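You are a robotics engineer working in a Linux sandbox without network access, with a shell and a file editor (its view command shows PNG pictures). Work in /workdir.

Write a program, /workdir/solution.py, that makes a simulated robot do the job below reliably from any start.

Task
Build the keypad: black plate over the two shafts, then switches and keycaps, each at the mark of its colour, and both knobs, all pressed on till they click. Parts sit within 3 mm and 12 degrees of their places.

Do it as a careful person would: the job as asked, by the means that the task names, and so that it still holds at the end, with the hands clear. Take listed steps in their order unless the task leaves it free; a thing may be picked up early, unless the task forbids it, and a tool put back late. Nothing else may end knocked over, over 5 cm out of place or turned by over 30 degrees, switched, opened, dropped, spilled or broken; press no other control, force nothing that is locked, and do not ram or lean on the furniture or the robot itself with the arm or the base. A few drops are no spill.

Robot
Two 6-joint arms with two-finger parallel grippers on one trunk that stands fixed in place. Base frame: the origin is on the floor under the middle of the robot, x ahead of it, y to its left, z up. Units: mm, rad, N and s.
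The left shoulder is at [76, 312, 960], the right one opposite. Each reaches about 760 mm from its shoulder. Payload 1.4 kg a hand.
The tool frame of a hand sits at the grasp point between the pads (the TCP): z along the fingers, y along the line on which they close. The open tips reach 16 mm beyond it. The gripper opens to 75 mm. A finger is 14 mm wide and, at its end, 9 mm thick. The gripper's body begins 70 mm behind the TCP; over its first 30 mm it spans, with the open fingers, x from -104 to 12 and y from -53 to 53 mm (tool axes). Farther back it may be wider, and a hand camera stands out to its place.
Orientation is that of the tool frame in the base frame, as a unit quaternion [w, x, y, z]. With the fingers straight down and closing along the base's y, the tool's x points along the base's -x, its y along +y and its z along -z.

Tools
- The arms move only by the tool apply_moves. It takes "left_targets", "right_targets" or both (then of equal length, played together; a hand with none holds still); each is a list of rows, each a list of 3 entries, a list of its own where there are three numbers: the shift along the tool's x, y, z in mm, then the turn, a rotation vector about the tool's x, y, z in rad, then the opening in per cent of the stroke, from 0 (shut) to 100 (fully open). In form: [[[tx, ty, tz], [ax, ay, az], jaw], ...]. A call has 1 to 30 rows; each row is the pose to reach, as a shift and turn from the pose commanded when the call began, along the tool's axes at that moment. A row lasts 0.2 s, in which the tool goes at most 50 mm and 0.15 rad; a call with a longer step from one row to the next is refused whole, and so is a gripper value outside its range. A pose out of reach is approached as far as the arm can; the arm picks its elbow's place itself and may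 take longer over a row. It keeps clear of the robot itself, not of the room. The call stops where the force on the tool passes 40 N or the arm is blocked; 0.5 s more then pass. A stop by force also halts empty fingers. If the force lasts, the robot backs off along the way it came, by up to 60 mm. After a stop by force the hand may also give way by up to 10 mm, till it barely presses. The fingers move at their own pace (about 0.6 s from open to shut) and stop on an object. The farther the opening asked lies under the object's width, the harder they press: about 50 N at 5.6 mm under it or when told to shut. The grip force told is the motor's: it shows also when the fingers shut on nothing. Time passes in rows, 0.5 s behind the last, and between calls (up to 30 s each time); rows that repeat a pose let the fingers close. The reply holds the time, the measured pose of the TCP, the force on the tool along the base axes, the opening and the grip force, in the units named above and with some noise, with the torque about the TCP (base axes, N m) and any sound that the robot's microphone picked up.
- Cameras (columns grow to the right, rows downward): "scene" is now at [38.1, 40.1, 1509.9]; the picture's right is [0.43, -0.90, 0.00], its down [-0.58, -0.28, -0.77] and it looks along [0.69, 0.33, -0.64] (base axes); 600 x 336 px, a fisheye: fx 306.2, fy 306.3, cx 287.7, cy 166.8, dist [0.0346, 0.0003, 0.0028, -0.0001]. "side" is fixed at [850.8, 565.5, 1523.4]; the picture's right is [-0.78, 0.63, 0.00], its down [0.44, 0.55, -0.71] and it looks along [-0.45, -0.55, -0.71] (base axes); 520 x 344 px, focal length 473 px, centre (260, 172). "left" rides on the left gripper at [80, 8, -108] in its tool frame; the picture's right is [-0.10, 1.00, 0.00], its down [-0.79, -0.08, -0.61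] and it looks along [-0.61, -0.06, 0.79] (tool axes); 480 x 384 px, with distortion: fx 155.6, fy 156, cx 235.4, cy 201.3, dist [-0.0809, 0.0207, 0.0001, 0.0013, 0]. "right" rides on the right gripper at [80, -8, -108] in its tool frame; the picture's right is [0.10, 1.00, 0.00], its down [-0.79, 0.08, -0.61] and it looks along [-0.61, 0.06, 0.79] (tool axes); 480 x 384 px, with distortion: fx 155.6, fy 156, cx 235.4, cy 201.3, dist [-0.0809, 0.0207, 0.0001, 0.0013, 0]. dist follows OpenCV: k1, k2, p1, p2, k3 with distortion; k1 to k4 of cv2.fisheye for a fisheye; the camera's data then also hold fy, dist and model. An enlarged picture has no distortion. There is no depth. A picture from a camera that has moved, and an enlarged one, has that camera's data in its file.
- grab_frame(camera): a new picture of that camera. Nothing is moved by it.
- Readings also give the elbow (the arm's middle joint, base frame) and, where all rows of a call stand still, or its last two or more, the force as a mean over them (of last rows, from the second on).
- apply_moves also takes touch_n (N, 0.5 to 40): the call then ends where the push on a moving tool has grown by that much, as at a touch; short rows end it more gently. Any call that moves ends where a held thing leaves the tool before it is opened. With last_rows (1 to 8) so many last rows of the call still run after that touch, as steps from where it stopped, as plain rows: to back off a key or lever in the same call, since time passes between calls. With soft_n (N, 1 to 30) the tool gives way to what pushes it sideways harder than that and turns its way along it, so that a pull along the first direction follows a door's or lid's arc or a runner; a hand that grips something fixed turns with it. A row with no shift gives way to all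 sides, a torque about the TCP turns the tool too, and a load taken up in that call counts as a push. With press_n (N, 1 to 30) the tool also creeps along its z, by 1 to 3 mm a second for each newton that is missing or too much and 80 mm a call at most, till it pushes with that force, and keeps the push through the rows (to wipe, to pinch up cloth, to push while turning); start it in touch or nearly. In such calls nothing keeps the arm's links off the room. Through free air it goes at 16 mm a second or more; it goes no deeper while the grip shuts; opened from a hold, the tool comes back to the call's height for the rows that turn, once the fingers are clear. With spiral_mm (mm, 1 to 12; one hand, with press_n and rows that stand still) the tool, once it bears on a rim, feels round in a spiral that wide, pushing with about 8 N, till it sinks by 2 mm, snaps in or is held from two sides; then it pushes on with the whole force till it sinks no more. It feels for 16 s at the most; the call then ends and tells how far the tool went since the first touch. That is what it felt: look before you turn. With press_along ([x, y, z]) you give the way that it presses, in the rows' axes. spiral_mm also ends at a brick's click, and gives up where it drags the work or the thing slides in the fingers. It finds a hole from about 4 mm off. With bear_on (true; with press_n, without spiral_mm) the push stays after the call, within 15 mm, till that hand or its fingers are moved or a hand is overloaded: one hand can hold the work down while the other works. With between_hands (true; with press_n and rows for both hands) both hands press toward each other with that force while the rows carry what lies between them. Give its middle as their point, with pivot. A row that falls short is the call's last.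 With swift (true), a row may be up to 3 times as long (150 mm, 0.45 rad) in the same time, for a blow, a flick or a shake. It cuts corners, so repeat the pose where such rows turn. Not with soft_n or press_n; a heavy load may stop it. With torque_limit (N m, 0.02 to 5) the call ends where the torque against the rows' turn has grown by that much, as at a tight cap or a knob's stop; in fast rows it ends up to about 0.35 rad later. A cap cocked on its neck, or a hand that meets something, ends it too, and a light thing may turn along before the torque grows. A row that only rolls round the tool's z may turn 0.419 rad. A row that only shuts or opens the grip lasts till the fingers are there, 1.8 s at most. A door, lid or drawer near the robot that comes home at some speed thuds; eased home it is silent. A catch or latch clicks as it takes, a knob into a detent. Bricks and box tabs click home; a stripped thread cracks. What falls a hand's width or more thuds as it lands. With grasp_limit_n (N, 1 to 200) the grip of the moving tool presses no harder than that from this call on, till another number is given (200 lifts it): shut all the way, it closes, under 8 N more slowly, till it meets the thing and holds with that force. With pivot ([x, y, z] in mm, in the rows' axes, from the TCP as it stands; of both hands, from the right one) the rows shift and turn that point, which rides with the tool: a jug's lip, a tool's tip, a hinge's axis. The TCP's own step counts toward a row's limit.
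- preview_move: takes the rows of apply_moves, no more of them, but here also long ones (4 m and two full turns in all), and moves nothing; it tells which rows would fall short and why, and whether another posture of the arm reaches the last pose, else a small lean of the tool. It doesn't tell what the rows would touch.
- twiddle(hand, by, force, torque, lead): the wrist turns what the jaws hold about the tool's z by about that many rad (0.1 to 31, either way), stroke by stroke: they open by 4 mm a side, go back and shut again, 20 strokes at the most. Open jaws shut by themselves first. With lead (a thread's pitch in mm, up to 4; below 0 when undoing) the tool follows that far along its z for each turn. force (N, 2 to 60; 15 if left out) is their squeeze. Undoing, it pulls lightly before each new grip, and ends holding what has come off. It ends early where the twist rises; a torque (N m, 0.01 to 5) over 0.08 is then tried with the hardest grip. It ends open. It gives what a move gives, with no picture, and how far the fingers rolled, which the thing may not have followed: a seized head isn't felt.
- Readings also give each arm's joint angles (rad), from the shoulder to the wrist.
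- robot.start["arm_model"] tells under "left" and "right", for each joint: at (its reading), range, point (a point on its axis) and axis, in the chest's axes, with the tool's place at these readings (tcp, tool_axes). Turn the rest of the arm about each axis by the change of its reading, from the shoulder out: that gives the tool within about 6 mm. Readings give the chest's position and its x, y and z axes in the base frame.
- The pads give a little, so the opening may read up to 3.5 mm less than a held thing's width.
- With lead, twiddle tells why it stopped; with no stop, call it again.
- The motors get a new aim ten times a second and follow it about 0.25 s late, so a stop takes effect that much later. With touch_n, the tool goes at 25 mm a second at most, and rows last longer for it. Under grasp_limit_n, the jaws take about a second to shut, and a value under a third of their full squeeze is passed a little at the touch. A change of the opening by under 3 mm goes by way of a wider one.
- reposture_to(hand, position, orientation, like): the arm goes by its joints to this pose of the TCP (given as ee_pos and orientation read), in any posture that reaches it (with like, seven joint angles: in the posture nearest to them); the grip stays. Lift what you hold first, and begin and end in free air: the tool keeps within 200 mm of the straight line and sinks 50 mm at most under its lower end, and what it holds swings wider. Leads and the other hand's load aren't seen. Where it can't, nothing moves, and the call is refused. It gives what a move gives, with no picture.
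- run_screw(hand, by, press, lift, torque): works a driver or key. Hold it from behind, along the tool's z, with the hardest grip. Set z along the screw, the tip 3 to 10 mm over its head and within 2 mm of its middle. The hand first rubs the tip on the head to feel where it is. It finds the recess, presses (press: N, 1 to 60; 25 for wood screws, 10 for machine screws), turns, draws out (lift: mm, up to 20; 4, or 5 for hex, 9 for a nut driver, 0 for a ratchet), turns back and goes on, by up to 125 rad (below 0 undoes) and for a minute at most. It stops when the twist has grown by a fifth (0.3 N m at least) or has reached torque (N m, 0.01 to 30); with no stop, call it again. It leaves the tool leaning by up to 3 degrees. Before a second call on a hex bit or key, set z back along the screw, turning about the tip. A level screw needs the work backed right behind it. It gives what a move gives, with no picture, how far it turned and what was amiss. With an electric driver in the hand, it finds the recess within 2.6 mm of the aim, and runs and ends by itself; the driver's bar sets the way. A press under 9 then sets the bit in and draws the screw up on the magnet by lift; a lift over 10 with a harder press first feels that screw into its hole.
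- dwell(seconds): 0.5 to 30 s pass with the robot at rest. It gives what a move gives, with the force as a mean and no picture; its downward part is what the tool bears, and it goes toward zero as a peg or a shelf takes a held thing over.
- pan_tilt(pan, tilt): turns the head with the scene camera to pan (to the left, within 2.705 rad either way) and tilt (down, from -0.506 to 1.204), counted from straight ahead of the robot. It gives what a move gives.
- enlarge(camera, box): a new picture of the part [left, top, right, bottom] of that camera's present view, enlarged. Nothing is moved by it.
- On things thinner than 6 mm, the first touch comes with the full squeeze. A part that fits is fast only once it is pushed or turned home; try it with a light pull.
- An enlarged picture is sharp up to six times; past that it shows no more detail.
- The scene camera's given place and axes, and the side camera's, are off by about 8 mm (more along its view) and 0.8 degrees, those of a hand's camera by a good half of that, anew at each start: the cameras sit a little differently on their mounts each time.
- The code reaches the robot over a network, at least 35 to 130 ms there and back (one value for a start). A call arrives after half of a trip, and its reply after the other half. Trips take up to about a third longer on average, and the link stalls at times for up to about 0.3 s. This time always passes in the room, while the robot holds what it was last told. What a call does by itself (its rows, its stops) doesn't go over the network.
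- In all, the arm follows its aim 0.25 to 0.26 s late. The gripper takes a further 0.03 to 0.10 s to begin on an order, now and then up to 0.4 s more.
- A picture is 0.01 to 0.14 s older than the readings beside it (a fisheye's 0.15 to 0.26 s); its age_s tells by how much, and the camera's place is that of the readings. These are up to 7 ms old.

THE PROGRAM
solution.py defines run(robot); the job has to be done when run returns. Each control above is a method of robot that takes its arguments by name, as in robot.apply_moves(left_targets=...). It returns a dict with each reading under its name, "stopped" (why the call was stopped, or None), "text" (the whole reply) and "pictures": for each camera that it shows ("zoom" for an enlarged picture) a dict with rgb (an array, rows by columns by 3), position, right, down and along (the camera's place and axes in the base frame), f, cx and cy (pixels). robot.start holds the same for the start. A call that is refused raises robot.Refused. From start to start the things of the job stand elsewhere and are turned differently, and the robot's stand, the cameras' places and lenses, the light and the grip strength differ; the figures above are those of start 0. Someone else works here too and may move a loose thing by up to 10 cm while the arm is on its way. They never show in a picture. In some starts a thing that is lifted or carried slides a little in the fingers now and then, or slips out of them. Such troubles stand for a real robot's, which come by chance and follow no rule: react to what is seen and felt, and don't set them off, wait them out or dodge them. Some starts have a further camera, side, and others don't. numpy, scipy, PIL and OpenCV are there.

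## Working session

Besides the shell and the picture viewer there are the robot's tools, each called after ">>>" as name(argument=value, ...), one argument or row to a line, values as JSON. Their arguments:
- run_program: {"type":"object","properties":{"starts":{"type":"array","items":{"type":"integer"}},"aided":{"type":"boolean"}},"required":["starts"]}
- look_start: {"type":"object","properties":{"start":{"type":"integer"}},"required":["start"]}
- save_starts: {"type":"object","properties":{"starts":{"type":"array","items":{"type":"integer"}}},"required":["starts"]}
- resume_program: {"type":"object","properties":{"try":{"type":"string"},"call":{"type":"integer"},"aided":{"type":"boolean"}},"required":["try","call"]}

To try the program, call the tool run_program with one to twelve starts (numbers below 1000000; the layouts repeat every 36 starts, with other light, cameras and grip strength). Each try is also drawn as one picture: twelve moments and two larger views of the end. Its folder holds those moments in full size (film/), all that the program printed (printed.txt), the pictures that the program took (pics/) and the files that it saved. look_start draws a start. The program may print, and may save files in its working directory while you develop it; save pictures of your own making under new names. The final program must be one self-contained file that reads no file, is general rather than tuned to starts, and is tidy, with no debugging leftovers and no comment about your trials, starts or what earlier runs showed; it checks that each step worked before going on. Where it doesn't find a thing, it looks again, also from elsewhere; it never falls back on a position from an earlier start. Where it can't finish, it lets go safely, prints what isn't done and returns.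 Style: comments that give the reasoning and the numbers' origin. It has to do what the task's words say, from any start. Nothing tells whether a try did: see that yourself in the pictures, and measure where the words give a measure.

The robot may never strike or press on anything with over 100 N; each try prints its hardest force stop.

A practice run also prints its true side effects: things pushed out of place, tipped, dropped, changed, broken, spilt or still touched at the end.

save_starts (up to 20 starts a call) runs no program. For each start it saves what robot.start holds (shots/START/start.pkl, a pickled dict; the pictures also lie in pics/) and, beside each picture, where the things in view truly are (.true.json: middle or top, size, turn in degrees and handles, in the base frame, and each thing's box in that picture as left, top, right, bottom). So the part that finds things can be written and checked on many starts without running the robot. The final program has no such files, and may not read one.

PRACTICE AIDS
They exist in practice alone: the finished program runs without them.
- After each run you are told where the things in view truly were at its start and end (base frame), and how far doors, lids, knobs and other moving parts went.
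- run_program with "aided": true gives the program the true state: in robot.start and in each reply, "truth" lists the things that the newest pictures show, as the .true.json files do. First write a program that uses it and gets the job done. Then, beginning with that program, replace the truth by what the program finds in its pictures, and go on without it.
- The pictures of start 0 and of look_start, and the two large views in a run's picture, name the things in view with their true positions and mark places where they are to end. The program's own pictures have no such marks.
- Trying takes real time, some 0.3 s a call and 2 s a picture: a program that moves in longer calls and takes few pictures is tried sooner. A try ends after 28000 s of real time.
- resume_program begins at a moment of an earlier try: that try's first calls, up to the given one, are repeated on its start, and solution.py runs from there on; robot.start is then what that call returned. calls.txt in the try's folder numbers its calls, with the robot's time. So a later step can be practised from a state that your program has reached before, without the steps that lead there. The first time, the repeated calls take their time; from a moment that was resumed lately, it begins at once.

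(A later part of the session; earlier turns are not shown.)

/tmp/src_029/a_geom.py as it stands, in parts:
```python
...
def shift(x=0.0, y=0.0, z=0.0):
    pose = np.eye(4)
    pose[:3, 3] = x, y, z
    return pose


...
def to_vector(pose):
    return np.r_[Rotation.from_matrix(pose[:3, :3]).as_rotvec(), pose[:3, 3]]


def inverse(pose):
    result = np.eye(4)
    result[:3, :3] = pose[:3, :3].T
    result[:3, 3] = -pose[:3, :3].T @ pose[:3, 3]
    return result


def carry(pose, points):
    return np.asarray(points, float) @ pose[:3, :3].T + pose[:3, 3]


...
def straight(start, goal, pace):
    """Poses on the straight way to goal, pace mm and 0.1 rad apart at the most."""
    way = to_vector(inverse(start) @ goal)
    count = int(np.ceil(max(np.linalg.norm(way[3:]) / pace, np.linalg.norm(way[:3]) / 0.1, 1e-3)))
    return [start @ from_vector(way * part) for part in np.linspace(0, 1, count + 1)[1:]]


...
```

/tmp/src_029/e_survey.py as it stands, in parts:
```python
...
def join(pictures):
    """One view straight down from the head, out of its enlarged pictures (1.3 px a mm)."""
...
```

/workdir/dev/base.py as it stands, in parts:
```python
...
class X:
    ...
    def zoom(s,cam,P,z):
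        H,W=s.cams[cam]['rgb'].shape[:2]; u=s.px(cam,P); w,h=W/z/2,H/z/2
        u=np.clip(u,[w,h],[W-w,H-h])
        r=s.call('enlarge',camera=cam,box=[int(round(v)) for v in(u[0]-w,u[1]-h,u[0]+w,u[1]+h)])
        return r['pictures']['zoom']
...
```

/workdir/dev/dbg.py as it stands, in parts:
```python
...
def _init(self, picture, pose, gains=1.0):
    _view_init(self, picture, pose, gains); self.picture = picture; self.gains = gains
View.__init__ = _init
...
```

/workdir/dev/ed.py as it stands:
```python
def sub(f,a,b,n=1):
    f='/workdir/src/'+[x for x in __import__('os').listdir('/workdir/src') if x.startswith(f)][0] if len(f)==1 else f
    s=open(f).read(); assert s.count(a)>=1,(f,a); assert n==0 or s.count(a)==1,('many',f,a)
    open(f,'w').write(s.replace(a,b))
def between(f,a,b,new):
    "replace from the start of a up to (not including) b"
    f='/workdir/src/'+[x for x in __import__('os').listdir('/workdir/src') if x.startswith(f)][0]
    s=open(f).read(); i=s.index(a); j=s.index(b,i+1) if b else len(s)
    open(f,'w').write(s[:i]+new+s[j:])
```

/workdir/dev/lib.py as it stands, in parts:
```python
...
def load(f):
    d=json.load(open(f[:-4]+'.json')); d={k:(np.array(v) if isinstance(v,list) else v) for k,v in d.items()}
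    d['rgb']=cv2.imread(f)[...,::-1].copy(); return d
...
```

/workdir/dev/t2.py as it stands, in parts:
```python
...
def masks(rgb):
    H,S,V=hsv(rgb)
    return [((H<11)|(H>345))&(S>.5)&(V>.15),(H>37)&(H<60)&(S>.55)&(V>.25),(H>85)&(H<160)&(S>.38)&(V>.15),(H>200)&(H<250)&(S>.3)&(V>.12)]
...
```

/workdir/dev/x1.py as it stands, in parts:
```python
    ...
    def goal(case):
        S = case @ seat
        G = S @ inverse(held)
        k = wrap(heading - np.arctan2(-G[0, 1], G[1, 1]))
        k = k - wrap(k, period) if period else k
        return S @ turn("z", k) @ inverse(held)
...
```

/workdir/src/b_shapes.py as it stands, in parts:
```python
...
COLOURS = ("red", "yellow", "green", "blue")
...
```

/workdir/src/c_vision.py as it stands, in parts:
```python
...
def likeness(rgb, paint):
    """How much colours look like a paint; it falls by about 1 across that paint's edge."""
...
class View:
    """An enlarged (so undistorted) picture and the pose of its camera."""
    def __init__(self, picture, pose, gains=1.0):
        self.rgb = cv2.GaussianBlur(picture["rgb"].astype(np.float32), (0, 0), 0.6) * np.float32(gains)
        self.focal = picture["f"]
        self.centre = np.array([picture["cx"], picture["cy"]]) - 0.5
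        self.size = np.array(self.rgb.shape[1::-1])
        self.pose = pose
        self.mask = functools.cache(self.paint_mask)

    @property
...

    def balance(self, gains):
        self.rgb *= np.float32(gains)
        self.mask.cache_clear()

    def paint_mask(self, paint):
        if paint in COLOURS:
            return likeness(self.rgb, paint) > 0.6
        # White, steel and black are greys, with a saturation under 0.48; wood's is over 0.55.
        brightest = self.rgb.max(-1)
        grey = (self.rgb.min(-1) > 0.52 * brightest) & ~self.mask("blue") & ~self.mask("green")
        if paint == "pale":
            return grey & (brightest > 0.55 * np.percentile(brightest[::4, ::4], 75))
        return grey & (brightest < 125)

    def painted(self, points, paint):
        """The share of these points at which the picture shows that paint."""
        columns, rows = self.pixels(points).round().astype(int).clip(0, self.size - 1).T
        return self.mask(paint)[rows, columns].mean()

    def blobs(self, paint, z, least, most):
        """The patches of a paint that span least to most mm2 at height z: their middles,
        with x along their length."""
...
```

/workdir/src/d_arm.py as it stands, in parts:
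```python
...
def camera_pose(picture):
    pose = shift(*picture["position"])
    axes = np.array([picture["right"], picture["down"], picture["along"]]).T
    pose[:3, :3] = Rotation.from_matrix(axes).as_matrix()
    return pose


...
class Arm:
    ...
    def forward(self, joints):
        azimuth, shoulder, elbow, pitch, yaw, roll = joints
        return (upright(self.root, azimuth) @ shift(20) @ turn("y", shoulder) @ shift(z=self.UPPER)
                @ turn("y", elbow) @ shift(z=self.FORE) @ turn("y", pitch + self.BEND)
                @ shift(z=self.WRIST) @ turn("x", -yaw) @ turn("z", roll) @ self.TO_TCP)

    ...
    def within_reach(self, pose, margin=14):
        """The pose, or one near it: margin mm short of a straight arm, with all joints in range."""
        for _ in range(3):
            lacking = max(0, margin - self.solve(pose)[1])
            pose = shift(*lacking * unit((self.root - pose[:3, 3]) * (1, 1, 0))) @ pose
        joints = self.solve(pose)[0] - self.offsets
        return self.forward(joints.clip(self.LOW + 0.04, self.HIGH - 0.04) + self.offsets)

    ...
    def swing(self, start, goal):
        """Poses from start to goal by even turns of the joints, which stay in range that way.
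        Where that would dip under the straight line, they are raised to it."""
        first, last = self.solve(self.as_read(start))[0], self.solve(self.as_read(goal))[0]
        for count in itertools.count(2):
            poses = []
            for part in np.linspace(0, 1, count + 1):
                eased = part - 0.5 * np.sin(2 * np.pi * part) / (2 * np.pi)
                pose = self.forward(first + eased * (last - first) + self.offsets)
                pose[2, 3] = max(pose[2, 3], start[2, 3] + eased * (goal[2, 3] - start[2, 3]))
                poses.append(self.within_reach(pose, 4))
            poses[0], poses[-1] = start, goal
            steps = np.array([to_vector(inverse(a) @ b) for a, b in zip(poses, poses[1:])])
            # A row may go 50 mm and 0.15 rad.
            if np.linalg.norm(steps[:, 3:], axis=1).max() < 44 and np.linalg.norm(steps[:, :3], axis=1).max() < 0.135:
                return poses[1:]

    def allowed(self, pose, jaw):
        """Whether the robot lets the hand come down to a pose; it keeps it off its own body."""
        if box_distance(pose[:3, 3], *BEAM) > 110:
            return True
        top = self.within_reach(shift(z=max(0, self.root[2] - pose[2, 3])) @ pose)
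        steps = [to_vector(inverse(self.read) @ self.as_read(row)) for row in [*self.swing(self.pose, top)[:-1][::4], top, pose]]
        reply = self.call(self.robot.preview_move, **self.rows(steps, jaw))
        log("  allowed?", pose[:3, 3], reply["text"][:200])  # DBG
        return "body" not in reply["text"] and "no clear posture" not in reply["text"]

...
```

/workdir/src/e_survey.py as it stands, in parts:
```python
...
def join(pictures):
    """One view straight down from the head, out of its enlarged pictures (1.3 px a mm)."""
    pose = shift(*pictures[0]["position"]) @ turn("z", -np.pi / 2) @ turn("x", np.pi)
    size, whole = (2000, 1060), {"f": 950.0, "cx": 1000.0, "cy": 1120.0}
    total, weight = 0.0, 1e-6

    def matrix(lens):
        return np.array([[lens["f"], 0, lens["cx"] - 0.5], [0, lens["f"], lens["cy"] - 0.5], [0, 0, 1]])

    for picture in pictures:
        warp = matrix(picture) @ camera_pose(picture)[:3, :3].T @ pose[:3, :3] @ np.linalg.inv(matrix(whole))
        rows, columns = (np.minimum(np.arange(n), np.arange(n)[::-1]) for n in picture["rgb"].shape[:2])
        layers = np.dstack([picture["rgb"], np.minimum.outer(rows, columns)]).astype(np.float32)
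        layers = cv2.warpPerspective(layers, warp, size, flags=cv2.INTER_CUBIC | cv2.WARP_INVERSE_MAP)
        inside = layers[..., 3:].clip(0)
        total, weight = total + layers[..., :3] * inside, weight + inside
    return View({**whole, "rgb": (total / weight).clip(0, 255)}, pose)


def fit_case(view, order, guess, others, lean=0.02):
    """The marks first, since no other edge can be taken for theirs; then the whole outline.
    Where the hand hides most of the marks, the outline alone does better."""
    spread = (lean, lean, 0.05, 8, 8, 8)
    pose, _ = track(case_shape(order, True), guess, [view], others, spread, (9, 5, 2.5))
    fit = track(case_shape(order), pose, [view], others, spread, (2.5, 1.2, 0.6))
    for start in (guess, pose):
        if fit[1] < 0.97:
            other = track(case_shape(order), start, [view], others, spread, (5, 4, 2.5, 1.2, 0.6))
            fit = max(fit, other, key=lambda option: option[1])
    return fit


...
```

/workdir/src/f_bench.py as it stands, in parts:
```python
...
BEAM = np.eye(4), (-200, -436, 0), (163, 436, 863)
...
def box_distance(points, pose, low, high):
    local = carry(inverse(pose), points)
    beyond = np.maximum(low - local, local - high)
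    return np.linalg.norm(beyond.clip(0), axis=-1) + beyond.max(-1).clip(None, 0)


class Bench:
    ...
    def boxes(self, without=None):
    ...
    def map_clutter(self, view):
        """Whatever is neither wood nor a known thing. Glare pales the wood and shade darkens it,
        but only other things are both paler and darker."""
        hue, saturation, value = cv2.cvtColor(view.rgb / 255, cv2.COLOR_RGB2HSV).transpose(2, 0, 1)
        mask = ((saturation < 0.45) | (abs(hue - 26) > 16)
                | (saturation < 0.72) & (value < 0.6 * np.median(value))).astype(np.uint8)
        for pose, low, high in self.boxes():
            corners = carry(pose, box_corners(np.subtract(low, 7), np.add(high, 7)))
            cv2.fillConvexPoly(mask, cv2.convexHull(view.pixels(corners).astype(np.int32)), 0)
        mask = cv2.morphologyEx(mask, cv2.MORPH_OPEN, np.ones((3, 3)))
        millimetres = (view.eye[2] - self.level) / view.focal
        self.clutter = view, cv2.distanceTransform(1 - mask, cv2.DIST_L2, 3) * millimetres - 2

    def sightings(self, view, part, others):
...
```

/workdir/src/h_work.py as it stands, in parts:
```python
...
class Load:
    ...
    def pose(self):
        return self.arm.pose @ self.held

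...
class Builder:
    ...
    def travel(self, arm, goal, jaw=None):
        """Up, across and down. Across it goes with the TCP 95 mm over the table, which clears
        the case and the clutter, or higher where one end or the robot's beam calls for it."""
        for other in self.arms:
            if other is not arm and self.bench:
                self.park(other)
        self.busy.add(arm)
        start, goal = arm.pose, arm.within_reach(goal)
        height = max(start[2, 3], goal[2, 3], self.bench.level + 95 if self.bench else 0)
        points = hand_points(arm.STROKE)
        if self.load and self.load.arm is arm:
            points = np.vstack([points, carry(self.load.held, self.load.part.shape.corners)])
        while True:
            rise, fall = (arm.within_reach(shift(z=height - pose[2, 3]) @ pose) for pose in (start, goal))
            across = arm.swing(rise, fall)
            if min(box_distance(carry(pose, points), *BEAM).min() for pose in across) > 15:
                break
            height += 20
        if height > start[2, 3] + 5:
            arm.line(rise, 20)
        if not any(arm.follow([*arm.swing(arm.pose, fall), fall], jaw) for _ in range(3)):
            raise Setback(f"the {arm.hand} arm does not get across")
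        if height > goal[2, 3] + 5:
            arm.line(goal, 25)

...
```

```bash
cd /workdir && for d in runs/031_*; do echo $d $(stat -c %y $d/log.txt | cut -c12-19) $(stat -c %y $d/printed.txt | cut -c12-19) $(stat -c %y $d/film.png | cut -c12-19) $(tail -1 $d/calls.txt); done; ls -la --time-style=full-iso runs/031_start127 | grep -v fit_ | head -20; ls -la --time-style=full-iso runs/031_start127 | grep fit_ | tail -3; cat runs/031_start127/printed.txt
```

```text
runs/031_start109 18:53:15 18:53:15 00:00:00 503 1054.4 s apply_moves
runs/031_start116 19:01:26 19:01:26 00:00:00 609 1405.0 s apply_moves
runs/031_start118 18:54:32 18:54:32 00:00:00 537 1108.1 s apply_moves
runs/031_start121 19:16:51 19:16:51 00:00:00 1004 2289.5 s apply_moves
runs/031_start122 19:00:44 19:00:44 00:00:00 581 1436.3 s apply_moves
runs/031_start123 18:53:18 18:53:18 00:00:00 527 1028.7 s apply_moves
runs/031_start124 18:56:20 18:56:20 00:00:00 560 1163.8 s apply_moves
runs/031_start126 18:54:48 18:54:48 00:00:00 538 1100.9 s apply_moves
runs/031_start127 18:37:08 18:35:55 00:00:00 238 444.1 s apply_moves
runs/031_start131 18:49:22 18:49:22 00:00:00 515 834.4 s apply_moves
runs/031_start134 18:57:03 18:57:03 00:00:00 569 1226.2 s apply_moves
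runs/031_start138 18:52:23 18:52:23 00:00:00 643 962.0 s apply_moves
total 11364
drwxr-xr-x  4 agent agent    4096 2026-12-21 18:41:23.006992984 +0000 .
drwxr-xr-x 82 agent agent    4096 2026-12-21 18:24:24.486957881 +0000 ..
-rw-r--r--  1 agent agent    5109 1970-01-01 00:00:00.000000000 +0000 calls.txt
drwxr-xr-x  2 agent agent    4096 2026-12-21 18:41:22.806992977 +0000 film
-rw-r--r--  1 agent agent 1497842 1970-01-01 00:00:00.000000000 +0000 film.png
-rw-r--r--  1 agent agent   30532 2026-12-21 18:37:08.021531033 +0000 log.txt
drwxr-xr-x  2 agent agent   12288 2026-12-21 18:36:57.376345586 +0000 pics
-rw-r--r--  1 agent agent    2106 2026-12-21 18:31:40.182972897 +0000 press.pkl
-rw-r--r--  1 agent agent     426 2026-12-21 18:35:55.674981702 +0000 printed.txt
-rw-r--r--  1 agent agent   97824 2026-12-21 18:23:24.307986021 +0000 solution.py
-rw-r--r--  1 agent agent  104455 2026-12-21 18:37:08.010984195 +0000 texts.txt
-rw-r--r--  1 agent agent 4251778 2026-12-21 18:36:57.850983845 +0000 views.pkl
-rw-r--r--  1 agent agent   41009 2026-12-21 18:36:52.958983677 +0000 fit_073.jpg
-rw-r--r--  1 agent agent   45838 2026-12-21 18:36:55.038237336 +0000 fit_074.jpg
-rw-r--r--  1 agent agent   39480 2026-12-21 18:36:57.842983845 +0000 fit_075.jpg
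Setback: the right arm stopped: stopped in row 5 (right hand): the held thing left the tool; the commanded pose is now the measured one.
Setback: the fingers do not get round the yellow switch.
Setback: the left arm stopped: stopped in row 14 (left hand): the held thing left the tool; the commanded pose is now the measured one.
Setback: the yellow switch was lost from sight.
Setback: the yellow switch was lost from sight.
```

```bash
cd /workdir && cat dev/t18.py | head -40; ls runs/031_start127/pics | head -20
```

```text
exec(open('/workdir/dev/lib.py').read())
import sys,time; sys.path.insert(0,'dev'); from kin import truth
for d in sorted(glob.glob('runs/01[45]_start*')):
    s=int(d.split('start')[1]); t0=time.time(); v=join([load(f) for f in sorted(glob.glob(d+'/pics/*zoom.png'))])
    T=truth(s%36); c=[t for t in T if t['name']=='keypad case'][0]
    f=find_case(v,750,list(itertools.permutations(COLOURS)))
    if not f: print(s,'NO CASE'); continue
    C,order=f; Ct=upright([*c['centre'][:2],780],c['yaw']*DEG)@shift(0,7)
    fix=Ct@inverse(upright(C[:3,3],yaw_of(C))); v.pose=fix@v.pose
    print(s,order==COLOURS,C[:3,3]-Ct[:3,3],round(wrap(yaw_of(C)-yaw_of(Ct))/DEG,1),round(lean_of(C)/DEG,1),end=' ')
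    parts=keypad_parts(order)[:-1]; o=''; errs=[]; seen=set()
    for paint in (*COLOURS,'pale','dark'):
        for b in v.blobs(paint,770,*((3000,9000) if paint=='dark' else (90,700))):
            l=carry(inverse(Ct),v.at_height(b[:3,3],780))
            if abs(l[0])<100 and -42<l[1]<28: continue
            r=[(p.name,*recognise(v,p,b,760+12*(p.kind=='plate'),[])) for p in parts if p.paint==paint]
            r.sort(key=lambda x:-x[2]); n,P,q=r[0]
            t=min([t for t in T if t['name']!='plate rest'],key=lambda t:np.hypot(*(P[:2,3]-t['centre'][:2]))); e=np.hypot(*(P[:2,3]-t['centre'][:2]))
            ok=e<12 and all(w in t['name'] for w in n.split())
            if ok:
                seen.add(tuple(t['centre'])); errs.append((e,abs(wrap(yaw_of(P)/DEG-t['yaw'],90))*(n!='knob')))
                o+=' %s %.2f'%(n.split()[-1][:2],q)+('/%.2f'%r[1][2] if len(r)>1 else '')
            elif q>.35: o+=' [X %s %.2f @%d,%d]'%(n,q,*P[:2,3])
    print('maxerr',np.max(errs,0),'%.1fs'%(time.time()-t0),'missing',[t['name'] for t in T if t['name'].split()[-1] in('switch','keycap','knob','plate') and tuple(t['centre']) not in seen]);print('    ',o)
000_left.json
000_left.png
000_right.json
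000_right.png
000_scene.json
000_scene.png
000_side.json
000_side.png
008_zoom.json
008_zoom.png
009_zoom.json
009_zoom.png
010_zoom.json
010_zoom.png
011_zoom.json
011_zoom.png
012_zoom.json
012_zoom.png
013_zoom.json
013_zoom.png
```

```bash
cd /workdir && cp -r src /tmp/src_031 && python3 - <<'E'
exec(open('dev/ed.py').read())
sub('c','''        self.rgb = cv2.GaussianBlur(picture["rgb"].astype(np.float32), (0, 0), 0.6) * np.float32(gains)
''','''        self.rgb = cv2.GaussianBlur(picture["rgb"].astype(np.float32), (0, 0), 0.6)
''')
sub('c','''        self.mask = functools.cache(self.paint_mask)
''','''        self.balance(gains)
''')
between('c','    def balance(self, gains):','    def painted','''    def balance(self, gains):
        self.rgb *= np.float32(gains)
        self.masks = {}

    def each_strip(self, test):
        """A test of the colours, run over the picture in strips to spare memory."""
        return np.vstack([test(strip) for strip in np.array_split(self.rgb, 8)])

    def mask(self, paint):
        if paint not in self.masks:
            if paint in COLOURS:
                self.masks[paint] = self.each_strip(lambda rgb: likeness(rgb, paint) > 0.6)
            else:
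                # White, steel and black are greys, with a saturation under 0.48; wood's is over 0.55.
                brightest = self.rgb.max(-1)
                grey = (self.rgb.min(-1) > 0.52 * brightest) & ~self.mask("blue") & ~self.mask("green")
                light = brightest > 0.55 * np.percentile(brightest[::4, ::4], 75)
                self.masks[paint] = grey & (light if paint == "pale" else brightest < 125)
        return self.masks[paint]

''')
between('e','    total, weight = 0.0, 1e-6','def fit_case','''    rgb, depths = np.zeros((*size[::-1], 3), np.uint8), np.zeros(size[::-1], np.float32)

    def matrix(lens):
        return np.array([[lens["f"], 0, lens["cx"] - 0.5], [0, lens["f"], lens["cy"] - 0.5], [0, 0, 1]])

    # Where two pictures overlap, the one counts whose border is farther off.
    for picture in pictures:
        warp = matrix(picture) @ camera_pose(picture)[:3, :3].T @ pose[:3, :3] @ np.linalg.inv(matrix(whole))
        rows, columns = (np.minimum(np.arange(n), np.arange(n)[::-1]) for n in picture["rgb"].shape[:2])
        warped, depth = (cv2.warpPerspective(layer, warp, size, flags=cv2.INTER_CUBIC | cv2.WARP_INVERSE_MAP)
                         for layer in (picture["rgb"], np.minimum.outer(rows, columns).astype(np.float32)))
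        deeper = depth > depths
        rgb[deeper], depths[deeper] = warped[deeper], depth[deeper]
    return View({**whole, "rgb": rgb}, pose)


''')
between('f','        hue, saturation, value = cv2.cvtColor','        for pose, low, high in self.boxes():','''        def foreign(rgb):
            hue, saturation, value = cv2.cvtColor(rgb, cv2.COLOR_RGB2HSV).transpose(2, 0, 1)
            return (saturation < 0.45) | (abs(hue - 26) > 16) | (saturation < 0.72) & (value < dark)

        dark = 0.6 * np.median(view.rgb[::4, ::4].max(-1))
        mask = view.each_strip(foreign).astype(np.uint8)
''')
E
python3 dev/t36.py; python3 - <<'E'
exec(open('/workdir/dev/lib.py').read())
v=join([load(f) for f in sorted(glob.glob('/workdir/runs/031_start127/pics/*zoom.png'))[:6]])
cv2.imwrite('/workdir/dev/a.png',cv2.resize(v.rgb[...,::-1].clip(0,255).astype(np.uint8),None,fx=.6,fy=.6))
E
```

```text
import peak 94 now 94 0.9s
join peak 200 now 162 1.9s
case peak 200 now 164 2.6s
ident peak 200 now 168 5.4s
clutter peak 200 now 169 5.5s
join peak 261 now 261 6.4s
case peak 261 now 261 7.1s
ident peak 262 now 238 10.1s
clutter peak 262 now 238 10.2s
join peak 262 now 262 11.4s
case peak 262 now 262 12.3s
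ident peak 262 now 262 14.7s
clutter peak 262 now 262 14.7s
[array([458.7,  27.8, 775.9]), array([619.5,  91.7, 764.1]), array([729.2,  64.1, 764.1]), array([548.8, 151.8, 763.9]), array([580.7, 116.1, 764.5]), array([ 378.1, -165.1,  766.2]), array([ 423.1, -151.7,  763.5]), array([ 396.8, -112.4,  765.5]), array([ 440.6, -226.3,  766.2]), array([ 354.6, -216.5,  765.3]), array([ 522. , -208.3,  765.5])] float32
```

View /workdir/dev/a.png

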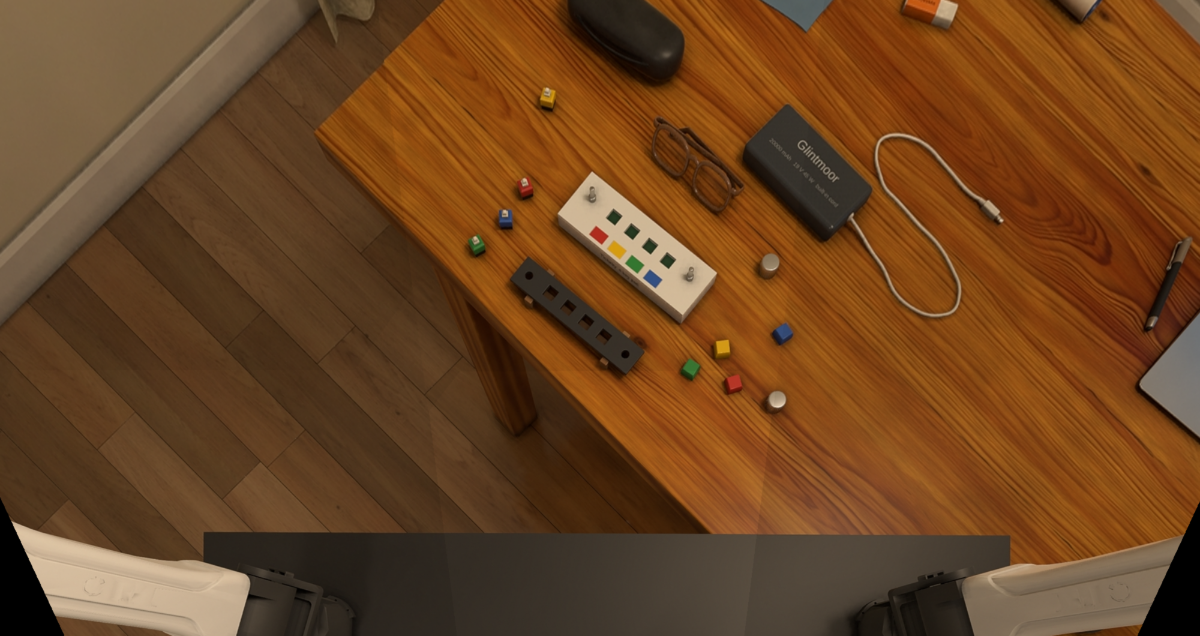

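```bash
cd /workdir && python3 - <<'E'
exec(open('dev/ed.py').read())
between('e','    rgb, depths = np.zeros','def fit_case','''    rgb, weights = np.zeros((*size[::-1], 3), np.uint8), np.zeros(size[::-1], np.float32)

    def matrix(lens):
        return np.array([[lens["f"], 0, lens["cx"] - 0.5], [0, lens["f"], lens["cy"] - 0.5], [0, 0, 1]])

    # Where two pictures overlap, each counts by how far off its border is.
    for picture in pictures:
        warp = matrix(picture) @ camera_pose(picture)[:3, :3].T @ pose[:3, :3] @ np.linalg.inv(matrix(whole))
        rows, columns = (np.minimum(np.arange(n), np.arange(n)[::-1]) for n in picture["rgb"].shape[:2])
        warped, weight = (cv2.warpPerspective(layer, warp, size, flags=kind | cv2.WARP_INVERSE_MAP) for layer, kind in (
            (picture["rgb"], cv2.INTER_CUBIC), (np.minimum.outer(rows, columns).astype(np.float32), cv2.INTER_LINEAR)))
        rgb = cv2.blendLinear(rgb, warped, weights, weight)
        weights += weight
    return View({**whole, "rgb": rgb}, pose)


''')
sub('f','''        self.clutter = view, cv2.distanceTransform(1 - mask, cv2.DIST_L2, 3) * millimetres - 2
''','''        spaces = cv2.distanceTransform(1 - mask, cv2.DIST_L2, 3) * np.float32(millimetres) - 2
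        self.clutter = view, spaces
''')
between('d','        for count in itertools.count(2):','    def allowed','''        for count in range(2, 90):
            poses = []
            for part in np.linspace(0, 1, count + 1):
                eased = part - 0.5 * np.sin(2 * np.pi * part) / (2 * np.pi)
                pose = self.forward(first + eased * (last - first) + self.offsets)
                pose[2, 3] = max(pose[2, 3], start[2, 3] + eased * (goal[2, 3] - start[2, 3]))
                poses.append(self.within_reach(pose, 4))
            poses[0], poses[-1] = start, goal
            steps = np.array([to_vector(inverse(a) @ b) for a, b in zip(poses, poses[1:])])
            # A row may go 50 mm and 0.15 rad.
            if np.linalg.norm(steps[:, 3:], axis=1).max() < 44 and np.linalg.norm(steps[:, :3], axis=1).max() < 0.135:
                return poses[1:]
        return straight(start, goal, 40)

''')
between('h','        while True:\n            rise','        if height > start[2, 3] + 5:','''        for height in height + np.arange(0, 200, 20):
            rise, fall = (arm.within_reach(shift(z=height - pose[2, 3]) @ pose) for pose in (start, goal))
            if min(box_distance(carry(pose, points), *BEAM).min() for pose in arm.swing(rise, fall)) > 15:
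                break
''')
E
sed -i 's/_view_init(self, picture, pose, gains); self.picture = picture;/_view_init(self, picture, pose, gains); self.picture = picture if picture["rgb"].shape[1] < 1500 else None;/' dev/dbg.py
python3 dev/t36.py; grep -E "SETBACK|^plan|spot|felt|slid|CHECK|allowed|^found|lost" runs/031_start121/log.txt | cut -c1-200 | head -150
```

```text
import peak 95 now 95 0.7s
join peak 192 now 160 1.4s
case peak 192 now 162 2.1s
ident peak 192 now 169 4.4s
clutter peak 192 now 169 4.4s
join peak 252 now 252 5.0s
case peak 252 now 252 5.6s
ident peak 253 now 229 7.9s
clutter peak 253 now 229 8.0s
join peak 253 now 253 8.5s
case peak 253 now 253 9.1s
ident peak 253 now 253 11.5s
clutter peak 253 now 253 11.5s
[array([458.6,  27.8, 776. ]), array([619.5,  91.7, 764.1]), array([729.2,  64.1, 764.1]), array([548.8, 151.8, 763.9]), array([580.7, 116.1, 764.5]), array([ 378.1, -165. ,  766.4]), array([ 423.1, -151.7,  763.5]), array([ 397. , -112.5,  765.1]), array([ 440.6, -226.3,  766.3]), array([ 354.5, -216.5,  765.4]), array([ 522. , -208.3,  765.5])] float32
found blue keycap [343.04 203.08 760.03] [ -0.64  -0.56 165.84] 1.0
found knob [246.52 114.79 759.92] [-0.06 -0.    6.69] 1.0
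found knob [383.62 260.66 760.56] [-0.05 -0.02 83.43] 1.0
found plate [220.13 407.67 768.76] [ 0.2  -0.14 92.96] 0.99
found blue switch [208.28 537.37 759.74] [-0.22  0.12 30.24] 0.95
found red switch [222.16 576.71 758.11] [-0.32 -0.38 82.38] 0.93
found yellow switch [196.56 627.51 760.33] [  0.02  -0.19 160.95] 0.91
found yellow keycap [285.86 234.98 758.24] [-0.08 -0.69 70.02] 0.84
found green keycap [197.49 243.85 758.91] [-0.01 -0.58 79.55] 0.81
found red keycap [287.95 160.38 761.34] [ 0.06 -0.16 29.53] 0.76
  allowed? [220.25 405.56 786.02] left hand would fall short: row 4 (row 4: the arm would meet the robot's body; short by 45.0 mm and 0.0 rad; no clear posture reaches the last pose from here; it does
  allowed? [220.2  406.55 785.57] left hand would fall short: row 5 (row 5: the arm would meet the robot's body; short by 43.0 mm and 0.0 rad; no clear posture reaches the last pose from here; it does
  allowed? [220.3  404.52 786.2 ] left hand would fall short: row 4 (row 4: the arm would meet the robot's body; short by 48.0 mm and 0.0 rad; no clear posture reaches the last pose from here; it does
  allowed? [220.35 403.63 786.16] left hand would fall short: row 4 (row 4: the arm would meet the robot's body; short by 49.0 mm and 0.0 rad; no clear posture reaches the last pose from here; it does
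  allowed? [220.14 407.61 784.76] left hand would fall short: row 9 (row 9: the arm would meet the robot's body; short by 41.0 mm and 0.0 rad; no clear posture reaches the last pose from here; it does
  allowed? [220.14 407.61 784.76] left hand would fall short: row 5 (row 5: the arm would meet the robot's body; short by 42.0 mm and 0.0 rad; no clear posture reaches the last pose from here; it does
  allowed? [217.92 450.5  786.19] left hand would fall short: row 4 (row 4: the arm would meet the robot's body; short by 46.0 mm and 0.0 rad; no clear posture reaches the last pose from here; it does
  allowed? [222.36 364.71 785.86] left hand would fall short: row 9 (row 9: the arm would meet the robot's body; short by 41.0 mm and 0.0 rad; no clear posture reaches the last pose from here; it does
  allowed? [217.87 451.49 785.74] left hand would fall short: row 5 (row 5: the arm would meet the robot's body; short by 34.0 mm and 0.0 rad; no clear posture reaches the last pose from here; it does
  allowed? [222.41 363.71 785.41] left hand would fall short: row 9 (row 9: the arm would meet the robot's body; short by 41.0 mm and 0.0 rad; no clear posture reaches the last pose from here; it does
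  allowed? [224.17 329.75 785.73] left hand would fall short: row 9 (row 9: the arm would meet the robot's body; short by 29.0 mm and 0.0 rad; no clear posture reaches the last pose from here; it does
  allowed? [216.11 485.45 786.32] every row is in reach
plan plate left 15.22 2.03 seat 0.01 [0. 0. 0.] [0. 0. 0.] 77.95 2.0
spot plate [215.61 435.61 773.23] [-0.46  0.64 92.94] off [-4.52 27.94  4.47] [np.float64(0.59)] 11
  allowed? [213.4  478.51 790.5 ] every row is in reach
plan plate left 15.0 1.22 seat 0.01 [0. 0. 0.] [0. 0. 0.] 42.95 1.12
spot plate [216.45 434.79 773.33] [-0.79  0.9  92.62] off [ 0.84 -0.82  0.1 ] [np.float64(0.72)] 12
  allowed? [214.49 477.69 790.59] every row is in reach
plan press plate left 8.0 22.21
  CHECK plate [-0.99 -3.03 -0.42] [ 1.56  1.34 -0.25] 0.15 False 0 T[341, 443, 792]t7
SETBACK the plate is not in its place
found blue keycap [343.07 203.08 760.01] [-0.06 -0.63 75.85] 1.0
found knob [246.52 114.79 759.94] [-0.06 -0.01  5.67] 1.0
found knob [383.29 260.83 760.79] [ 0.   -0.08 -2.85] 1.0
found blue switch [208.29 537.4  759.71] [-0.21  0.1  30.39] 0.95
found red switch [222.11 576.66 758.19] [-0.3  -0.37 82.93] 0.93
found yellow switch [196.54 627.44 760.4 ] [  0.04  -0.18 160.98] 0.91
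found plate [335.63 437.65 800.4 ] [ 4.64 -2.16 97.1 ] 0.86
found yellow keycap [285.82 234.94 758.31] [-0.09 -0.68 70.05] 0.85
found green keycap [197.46 243.81 759.04] [-0.01 -0.57 79.61] 0.82
found red keycap [287.96 160.38 761.33] [ 0.07 -0.18 29.72] 0.76
plan plate left 10.66 0.27 seat 0.26 [0. 0. 0.] [  0.   0. 180.] -2.05 0.0
not spotted plate [(np.float64(-0.02), '[ 27.2  247.98 765.99] [ 0.    0.   53.72]'), (np.float64(0.2), '[529.42 305.86 754.54] [ 0.57  0.25 90.45]')] 26
not spotted plate [(np.float64(0.35), '[528.67 306.93 754.85] [ 0.62  0.07 90.23]')] 27
SETBACK the plate is not where it was seen
found blue keycap [343.02 203.05 760.09] [ -0.64  -0.55 165.78] 1.0
found knob [246.51 114.78 759.94] [-0.06 -0.    5.66] 1.0
found knob [383.31 260.83 760.78] [ 0.   -0.08 -3.82] 1.0
found blue switch [208.28 537.43 759.69] [-0.18  0.12 30.56] 0.95
found red switch [222.09 576.62 758.25] [-0.3  -0.37 82.8 ] 0.93
found yellow switch [196.57 627.56 760.28] [  0.02  -0.2  160.98] 0.91
found yellow keycap [285.82 234.95 758.3 ] [-0.08 -0.69 69.97] 0.86
found green keycap [197.47 243.83 758.99] [ 0.03 -0.62 79.54] 0.83
found red keycap [287.95 160.45 761.34] [ 0.07 -0.2  30.06] 0.77
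found plate [335.6  437.6  800.49] [ 4.6  -2.19 97.1 ] 0.72
plan plate left 12.33 0.27 seat 0.27 [0. 0. 0.] [  0.   0. 180.] -1.05 0.0
spot plate [339.67 442.62 791.27] [ 3.11 -2.53 98.03] off [ 4.07  5.02 -9.21] [np.float64(0.7)] 29
  slid? [-0.    0.01  0.06] [ 0.41 -0.19  0.01] 0.86
plan press plate left 8.0 352.62
  CHECK plate [-0.03 -0.27  0.24] [-0.38  0.12 -0.08] 0.97 False 0 T[340, 415, 782]t0
  CHECK plate [-0.14 -0.03  0.27] [-0.39  0.11 -0.07] 0.95 False 0 T[340, 415, 782]t0
plan red switch left 15.07 0.03 seat 0.01 [-42.    0.   -2.5] [ 0.  0. 90.] -2.05 0.0
spot red switch [218.95 578.22 762.52] [ 0.65  0.1  86.22] off [-3.14  1.6   4.27] [np.float64(0.99)] 50
plan press red switch left 15.0 29.97
  CHECK red switch [-0.14 -0.01  0.94] [ 0.01 -0.65  0.86] 0.96 False 1 T[334, 457, 789]t0
  CHECK red switch [ 0.12  0.22 -0.31] [ 0.18 -0.56  1.19] 0.96 False 0 T[335, 456, 788]t0
plan yellow switch left 14.96 0.03 seat 0.02 [-14.    0.   -2.5] [  0.   0. 180.] -2.05 0.0
spot yellow switch [194.91 630.83 764.14] [  0.96  -0.38 160.79] off [-1.65  3.27  3.86] [np.float64(0.92)] 71
  CHECK yellow switch [0.37 0.   0.17] [ 0.01 -0.02  0.4 ] 1.0 False 0 T[338, 429, 788]t0
found blue keycap [343.05 203.05 760.05] [ -0.65  -0.55 165.81] 1.0
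found knob [246.53 114.78 759.93] [-0.06 -0.01  6.49] 1.0
found knob [383.33 260.84 760.73] [-0.   -0.07 -5.53] 1.0
found blue switch [208.29 537.35 759.75] [-0.21  0.1  30.55] 0.95
found yellow keycap [285.98 235.01 757.99] [-0.16 -0.68 69.75] 0.88
found green keycap [197.47 243.81 759.  ] [ 0.04 -0.61 79.67] 0.8
found red keycap [287.94 160.38 761.32] [ 0.06 -0.16 29.78] 0.76
found green switch [151.91 439.92 761.68] [ 0.07 -0.21 37.91] 0.95
  allowed? [151.83 439.87 785.68] left hand would fall short: row 4 (row 4: the arm would meet the robot's body; short by 4.0 mm and 0.0 rad; no clear posture reaches the last pose from here; it does 
  allowed? [152.88 440.68 786.66] every row is in reach
  allowed? [152.54 440.99 786.66] every row is in reach
plan relay green switch left -9.8 19.86 direct 33.03
not spotted green switch [] 90
not spotted green switch [(np.float64(0.34), '[194.42 244.76 759.8 ] [ 0.09  0.07 71.05]')] 91
SETBACK the green switch is not where it was seen
found blue keycap [343.04 203.04 760.08] [ -0.65  -0.54 165.82] 1.0
found knob [246.52 114.78 759.92] [-0.06 -0.01  6.63] 1.0
found knob [383.33 260.84 760.74] [ 0.   -0.07 -5.3 ] 1.0
found blue switch [208.3  537.39 759.71] [-0.2   0.1  30.38] 0.95
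found yellow keycap [285.84 234.94 758.29] [-0.09 -0.68 70.08] 0.88
found green keycap [197.49 243.83 758.96] [ 0.02 -0.62 79.57] 0.83
found red keycap [288.01 160.34 761.27] [ 0.06 -0.18 29.56] 0.77
found green switch [151.72 439.95 761.63] [ 0.13 -0.13 37.49] 0.78
  allowed? [151.69 439.88 785.63] left hand would fall short: row 4 (row 4: the arm would meet the robot's body; short by 7.0 mm and 0.0 rad; no clear posture reaches the last pose from here; it does 
  allowed? [152.74 440.69 786.6 ] every row is in reach
  allowed? [153.98 443.48 787.  ] every row is in reach
plan relay green switch left -29.82 21.02 direct 33.58
spot green switch [152.67 440.18 760.41] [ -0.    -0.09 126.56] off [ 0.94  0.22 -1.22] [np.float64(1.0)] 93
  allowed? [155.02 443.74 785.76] every row is in reach
SETBACK the fingers do not get round the green switch
found blue keycap [343.04 203.05 760.07] [ -0.64  -0.55 165.89] 1.0
found knob [246.53 114.78 759.93] [-0.06 -0.01  6.56] 1.0
found knob [383.31 260.83 760.77] [ 0.01 -0.07 -4.37] 1.0
found blue switch [208.26 537.28 759.84] [-0.2   0.11 30.47] 0.95
found yellow keycap [285.83 234.92 758.32] [-0.09 -0.69 70.16] 0.85
found green keycap [197.48 243.82 758.98] [ 0.03 -0.61 79.53] 0.83
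found red keycap [287.98 160.35 761.29] [ 0.06 -0.17 29.71] 0.75
found green switch [151.44 440.6  761.98] [ 0.12 -0.19 36.85] 0.81
  allowed? [151.38 440.52 785.98] left hand would fall short: row 4 (row 4: the arm would meet the robot's body; short by 5.0 mm and 0.0 rad; no clear posture reaches the last pose from here; it does 
  allowed? [152.44 441.32 786.95] every row is in reach
  allowed? [152.1  441.63 786.96] every row is in reach
plan relay green switch left -9.78 22.84 direct 33.15
not spotted green switch [] 103
not spotted green switch [(np.float64(0.47), '[195.31 246.85 759.37] [ 0.08  0.08 69.05]')] 104
SETBACK the green switch is not where it was seen
found blue keycap [343.07 203.05 760.03] [ -0.66  -0.54 165.83] 1.0
found knob [246.52 114.78 759.93] [-0.06 -0.01  6.26] 1.0
found knob [383.32 260.83 760.76] [ 0.   -0.08 -4.67] 1.0
found blue switch [208.27 537.28 759.84] [-0.22  0.09 30.57] 0.95
found yellow keycap [285.79 234.88 758.45] [-0.1  -0.69 70.14] 0.86
found green keycap [197.52 243.85 758.83] [-0.01 -0.56 79.54] 0.82
found red keycap [287.94 160.31 761.45] [ 0.07 -0.18 29.63] 0.77
found green switch [152.21 439.73 761.92] [ 0.11 -0.15 37.47] 0.66
  allowed? [152.17 439.66 785.92] left hand would fall short: row 4 (row 4: the arm would meet the robot's body; short by 4.0 mm and 0.0 rad; no clear posture reaches the last pose from here; it does 
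  allowed? [153.22 440.47 786.9 ] every row is in reach
  allowed? [154.47 443.26 787.29] every row is in reach
plan relay green switch left -29.82 21.71 direct 32.62
spot green switch [152.91 440.14 760.52] [  0.02  -0.04 126.56] off [ 0.7   0.41 -1.41] [np.float64(1.0)] 106
  allowed? [155.26 443.71 785.87] left hand would fall short: row 3 (row 3: the arm would meet the robot's body; short by 28.0 mm and 0.017 rad; another posture of the arm reaches the last pose)
  allowed? [152.91 440.14 784.52] left hand would fall short: row 4 (row 4: the arm would meet the robot's body; short by 92.0 mm and 0.0 rad; no clear posture reaches the last pose from here; it does
  allowed? [153.98 440.93 785.49] left hand would fall short: row 4 (row 4: the arm would meet the robot's body; short by 92.0 mm and 0.0 rad; no clear posture reaches the last pose from here; it does
  allowed? [156.34 442.69 785.87] left hand would fall short: row 3 (row 3: the arm would meet the robot's body; short by 86.0 mm and 0.035 rad; another posture of the arm reaches the last pose)
  allowed? [155.15 441.8  785.95] left hand would fall short: row 3 (row 3: the arm would meet the robot's body; short by 91.0 mm and 0.0 rad; no clear posture reaches the last pose from here; it does
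  allowed? [152.07 439.52 785.34] left hand would fall short: row 4 (row 4: the arm would meet the robot's body; short by 93.0 mm and 0.0 rad; no clear posture reaches the last pose from here)
  allowed? [152.91 440.14 784.52] left hand would fall short: row 8 (row 8: the arm would meet the robot's body; short by 91.0 mm and 0.0 rad; no clear posture reaches the last pose from here)
  allowed? [152.12 441.21 785.49] left hand would fall short: row 6 (row 6: the arm would meet the robot's body; short by 89.0 mm and 0.0 rad; no clear posture reaches the last pose from here)
  allowed? [153.7  439.07 785.49] left hand would fall short: row 8 (row 8: the arm would meet the robot's body; short by 92.0 mm and 0.0 rad; no clear posture reaches the last pose from here)
  allowed? [151.25 442.38 785.95] left hand would fall short: row 6 (row 6: the arm would meet the robot's body; short by 89.0 mm and 0.0 rad; no clear posture reaches the last pose from here)
  allowed? [154.75 437.67 785.98] left hand would fall short: row 6 (row 6: the arm would meet the robot's body; short by 91.0 mm and 0.0 rad; no clear posture reaches the last pose from here)
  allowed? [151.69 441.79 785.78] left hand would fall short: row 8 (row 8: the arm would meet the robot's body; short by 91.0 mm and 0.0 rad; no clear posture reaches the last pose from here)
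  allowed? [151.27 438.92 785.78] left hand would fall short: row 5 (row 5: the arm would meet the robot's body; short by 93.0 mm and 0.0 rad; no clear posture reaches the last pose from here)
  allowed? [150.37 443.57 785.87] left hand would fall short: row 6 (row 6: the arm would meet the robot's body; short by 89.0 mm and 0.0 rad; no clear posture reaches the last pose from here)
  allowed? [155.28 436.95 785.93] left hand would fall short: row 7 (row 7: the arm would meet the robot's body; short by 90.0 mm and 0.0 rad; no clear posture reaches the last pose from here)
  allowed? [152.29 440.99 785.34] left hand would fall short: row 8 (row 8: the arm would meet the robot's body; short by 92.0 mm and 0.0 rad; no clear posture reaches the last pose from here)
  allowed? [155.72 436.36 785.75] left hand would fall short: row 7 (row 7: the arm would meet the robot's body; short by 90.0 mm and 0.0 rad; no clear posture reaches the last pose from here)
  allowed? [156.14 435.78 785.44] left hand would fall short: row 7 (row 7: the arm would meet the robot's body; short by 90.0 mm and 0.0 rad; no clear posture reaches the last pose from here)
  allowed? [152.91 440.14 784.52] left hand would fall short: row 6 (row 6: the arm would meet the robot's body; short by 89.0 mm and 0.0 rad; no clear posture reaches the last pose from here)
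  allowed? [154.13 438.5  785.78] left hand would fall short: row 6 (row 6: the arm would meet the robot's body; short by 90.0 mm and 0.0 rad; no clear posture reaches the last pose from here)
  allowed? [156.47 435.35 785.09] left hand would fall short: row 7 (row 7: the arm would meet the robot's body; short by 90.0 mm and 0.0 rad; no clear posture reaches the last pose from here)
  allowed? [155.45 436.71 785.87] left hand would fall short: row 8 (row 8: the arm would meet the robot's body; short by 93.0 mm and 0.0 rad; no clear posture reaches the last pose from here)
  allowed? [150.44 438.31 785.98] left hand would fall short: row 5 (row 5: the arm would meet the robot's body; short by 117.0 mm and 0.0 rad; no clear posture reaches the last pose from here)
```

```bash
cd /workdir && for s in 118; do grep -n -B14 "SETBACK" runs/031_start$s/log.txt | cut -c1-260; done
```

```text
234-  call left 3 at [ 317.5  -131.9   816.06] F [-6.5  5.4  1.1] 14.3 t=283.8      miss [ 0.29 -0.46  7.48] [-0.44  0.33  0.46]
235-  call left 5 at [ 315.54 -131.4   788.12] F [-0.7  1.6  0.7] 14.3 t=285.4      miss [-1.66  0.02 -2.  ] [ 0.41 -0.3  -0.2 ]
236-  call left 5 at [ 317.19 -132.87  781.9 ] F [1.  0.  1.8] 14.3 t=287.0      miss [ 0.28 -2.32  3.95] [-0.11 -0.43  0.41]
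237-  call left 4 at [ 316.8  -133.28  781.44] F [-0.5  1.4  1.8] 14.3 t=288.4      miss [-0.15 -2.69  8.56] [-0.24 -0.57  0.29]
238-  call left 4 at [ 316.42 -133.62  781.33] F [ 0.1 -0.1  3.5] 14.3 t=289.8      miss [-0.57 -2.96 13.46] [-0.3  -0.85  0.26]
239-  call left 4 at [ 316.25 -134.17  780.97] F [-2.9  2.6  4.8] 14.3 t=291.2      miss [-0.8  -3.42 18.06] [-0.28 -1.24  0.3 ]
240-  call left 4 at [ 316.   -135.28  782.13] F [1.7 0.  1.2] 14.3 t=292.6      miss [-0.31 -0.99  2.3 ] [-0.33 -0.58  0.11]
241-  call left 4 at [ 315.51 -134.45  781.05] F [-2.6  2.9 -0.1] 24.2 t=294.2 
242-  call left 5 at [ 313.92 -132.97  809.03] F [-1.7  1.8 -1.2] 24.2 t=295.8      miss [-1.53  1.39 -7.35] [ 0.51  0.07 -0.61]
243-plan yellow switch right 15.0 0.28 seat 0.26 [-14.    0.   -2.5] [0. 0. 0.] -2.05 0.0
244-  call left 14 at [ 321.82 -121.86 1064.67] F [-6.6  2.5 -5.7] 24.2 t=301.7      miss [ 13.52 -18.41  14.24] [-4.66  0.46  6.25]
245-  call left 30 at [ 444.62    4.78 1061.44] F [ 6.2 -4.   1.1] 24.2 t=305.9 {'left hand out of reach, approached as far as the arm can': 'row 10 (row 10: joint 4 at its end (1 is at the shoulder); short by 10.0 mm and 0.017 rad)'}     miss [ 149.41 -566.25
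246-  call left 30 at [ 471.51   76.12 1058.48] F [ 3.  -1.7 -1.1] 24.2 t=309.1 {'left hand out of reach, approached as far as the arm can': 'row 6 (row 6: joint 4 at its end (1 is at the shoulder); short by 19.0 mm and 0.052 rad)'}     miss [ 268.08 -527.32  
247-  call left 30 at [ 487.82  187.24 1053.19] F [ 0.3 -1.7 -1.9] 24.2 t=312.5 {'left hand out of reach, approached as far as the arm can': 'row 8 (row 8: joint 4 at its end (1 is at the shoulder); short by 24.0 mm and 0.07 rad)'}     miss [ 326.93 -415.85   
248:SETBACK the left arm does not get across
249-  call left 30 at [ 477.28  311.38 1052.78] F [ 3.1 -0.2 -1.6] 24.2 t=316.5 {'left hand out of reach, approached as far as the arm can': 'row 8 (row 8: joint 4 at its end (1 is at the shoulder); short by 12.0 mm and 0.052 rad)'}     miss [ 365.73 -284.52  
250-  call left 26 at [ 429.95  415.27 1055.05] F [3.9 1.1 1.1] 24.2 t=319.4 {'left hand out of reach, approached as far as the arm can': 'row 8 (row 8: joint 4 at its end (1 is at the shoulder); short by 26.0 mm and 0.105 rad)'}     miss [ 315.83 -174.62    5
251-  call left 21 at [ 235.41  567.54 1060.09] F [2.5 7.3 3.9] 24.2 t=322.9 {'left hand out of reach, approached as far as the arm can': 'row 13 (row 13: joint 4 at its end (1 is at the shoulder); short by 24.0 mm and 0.122 rad)'}     miss [108.33 -13.02   7.
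252:SETBACK the left arm does not get across
```

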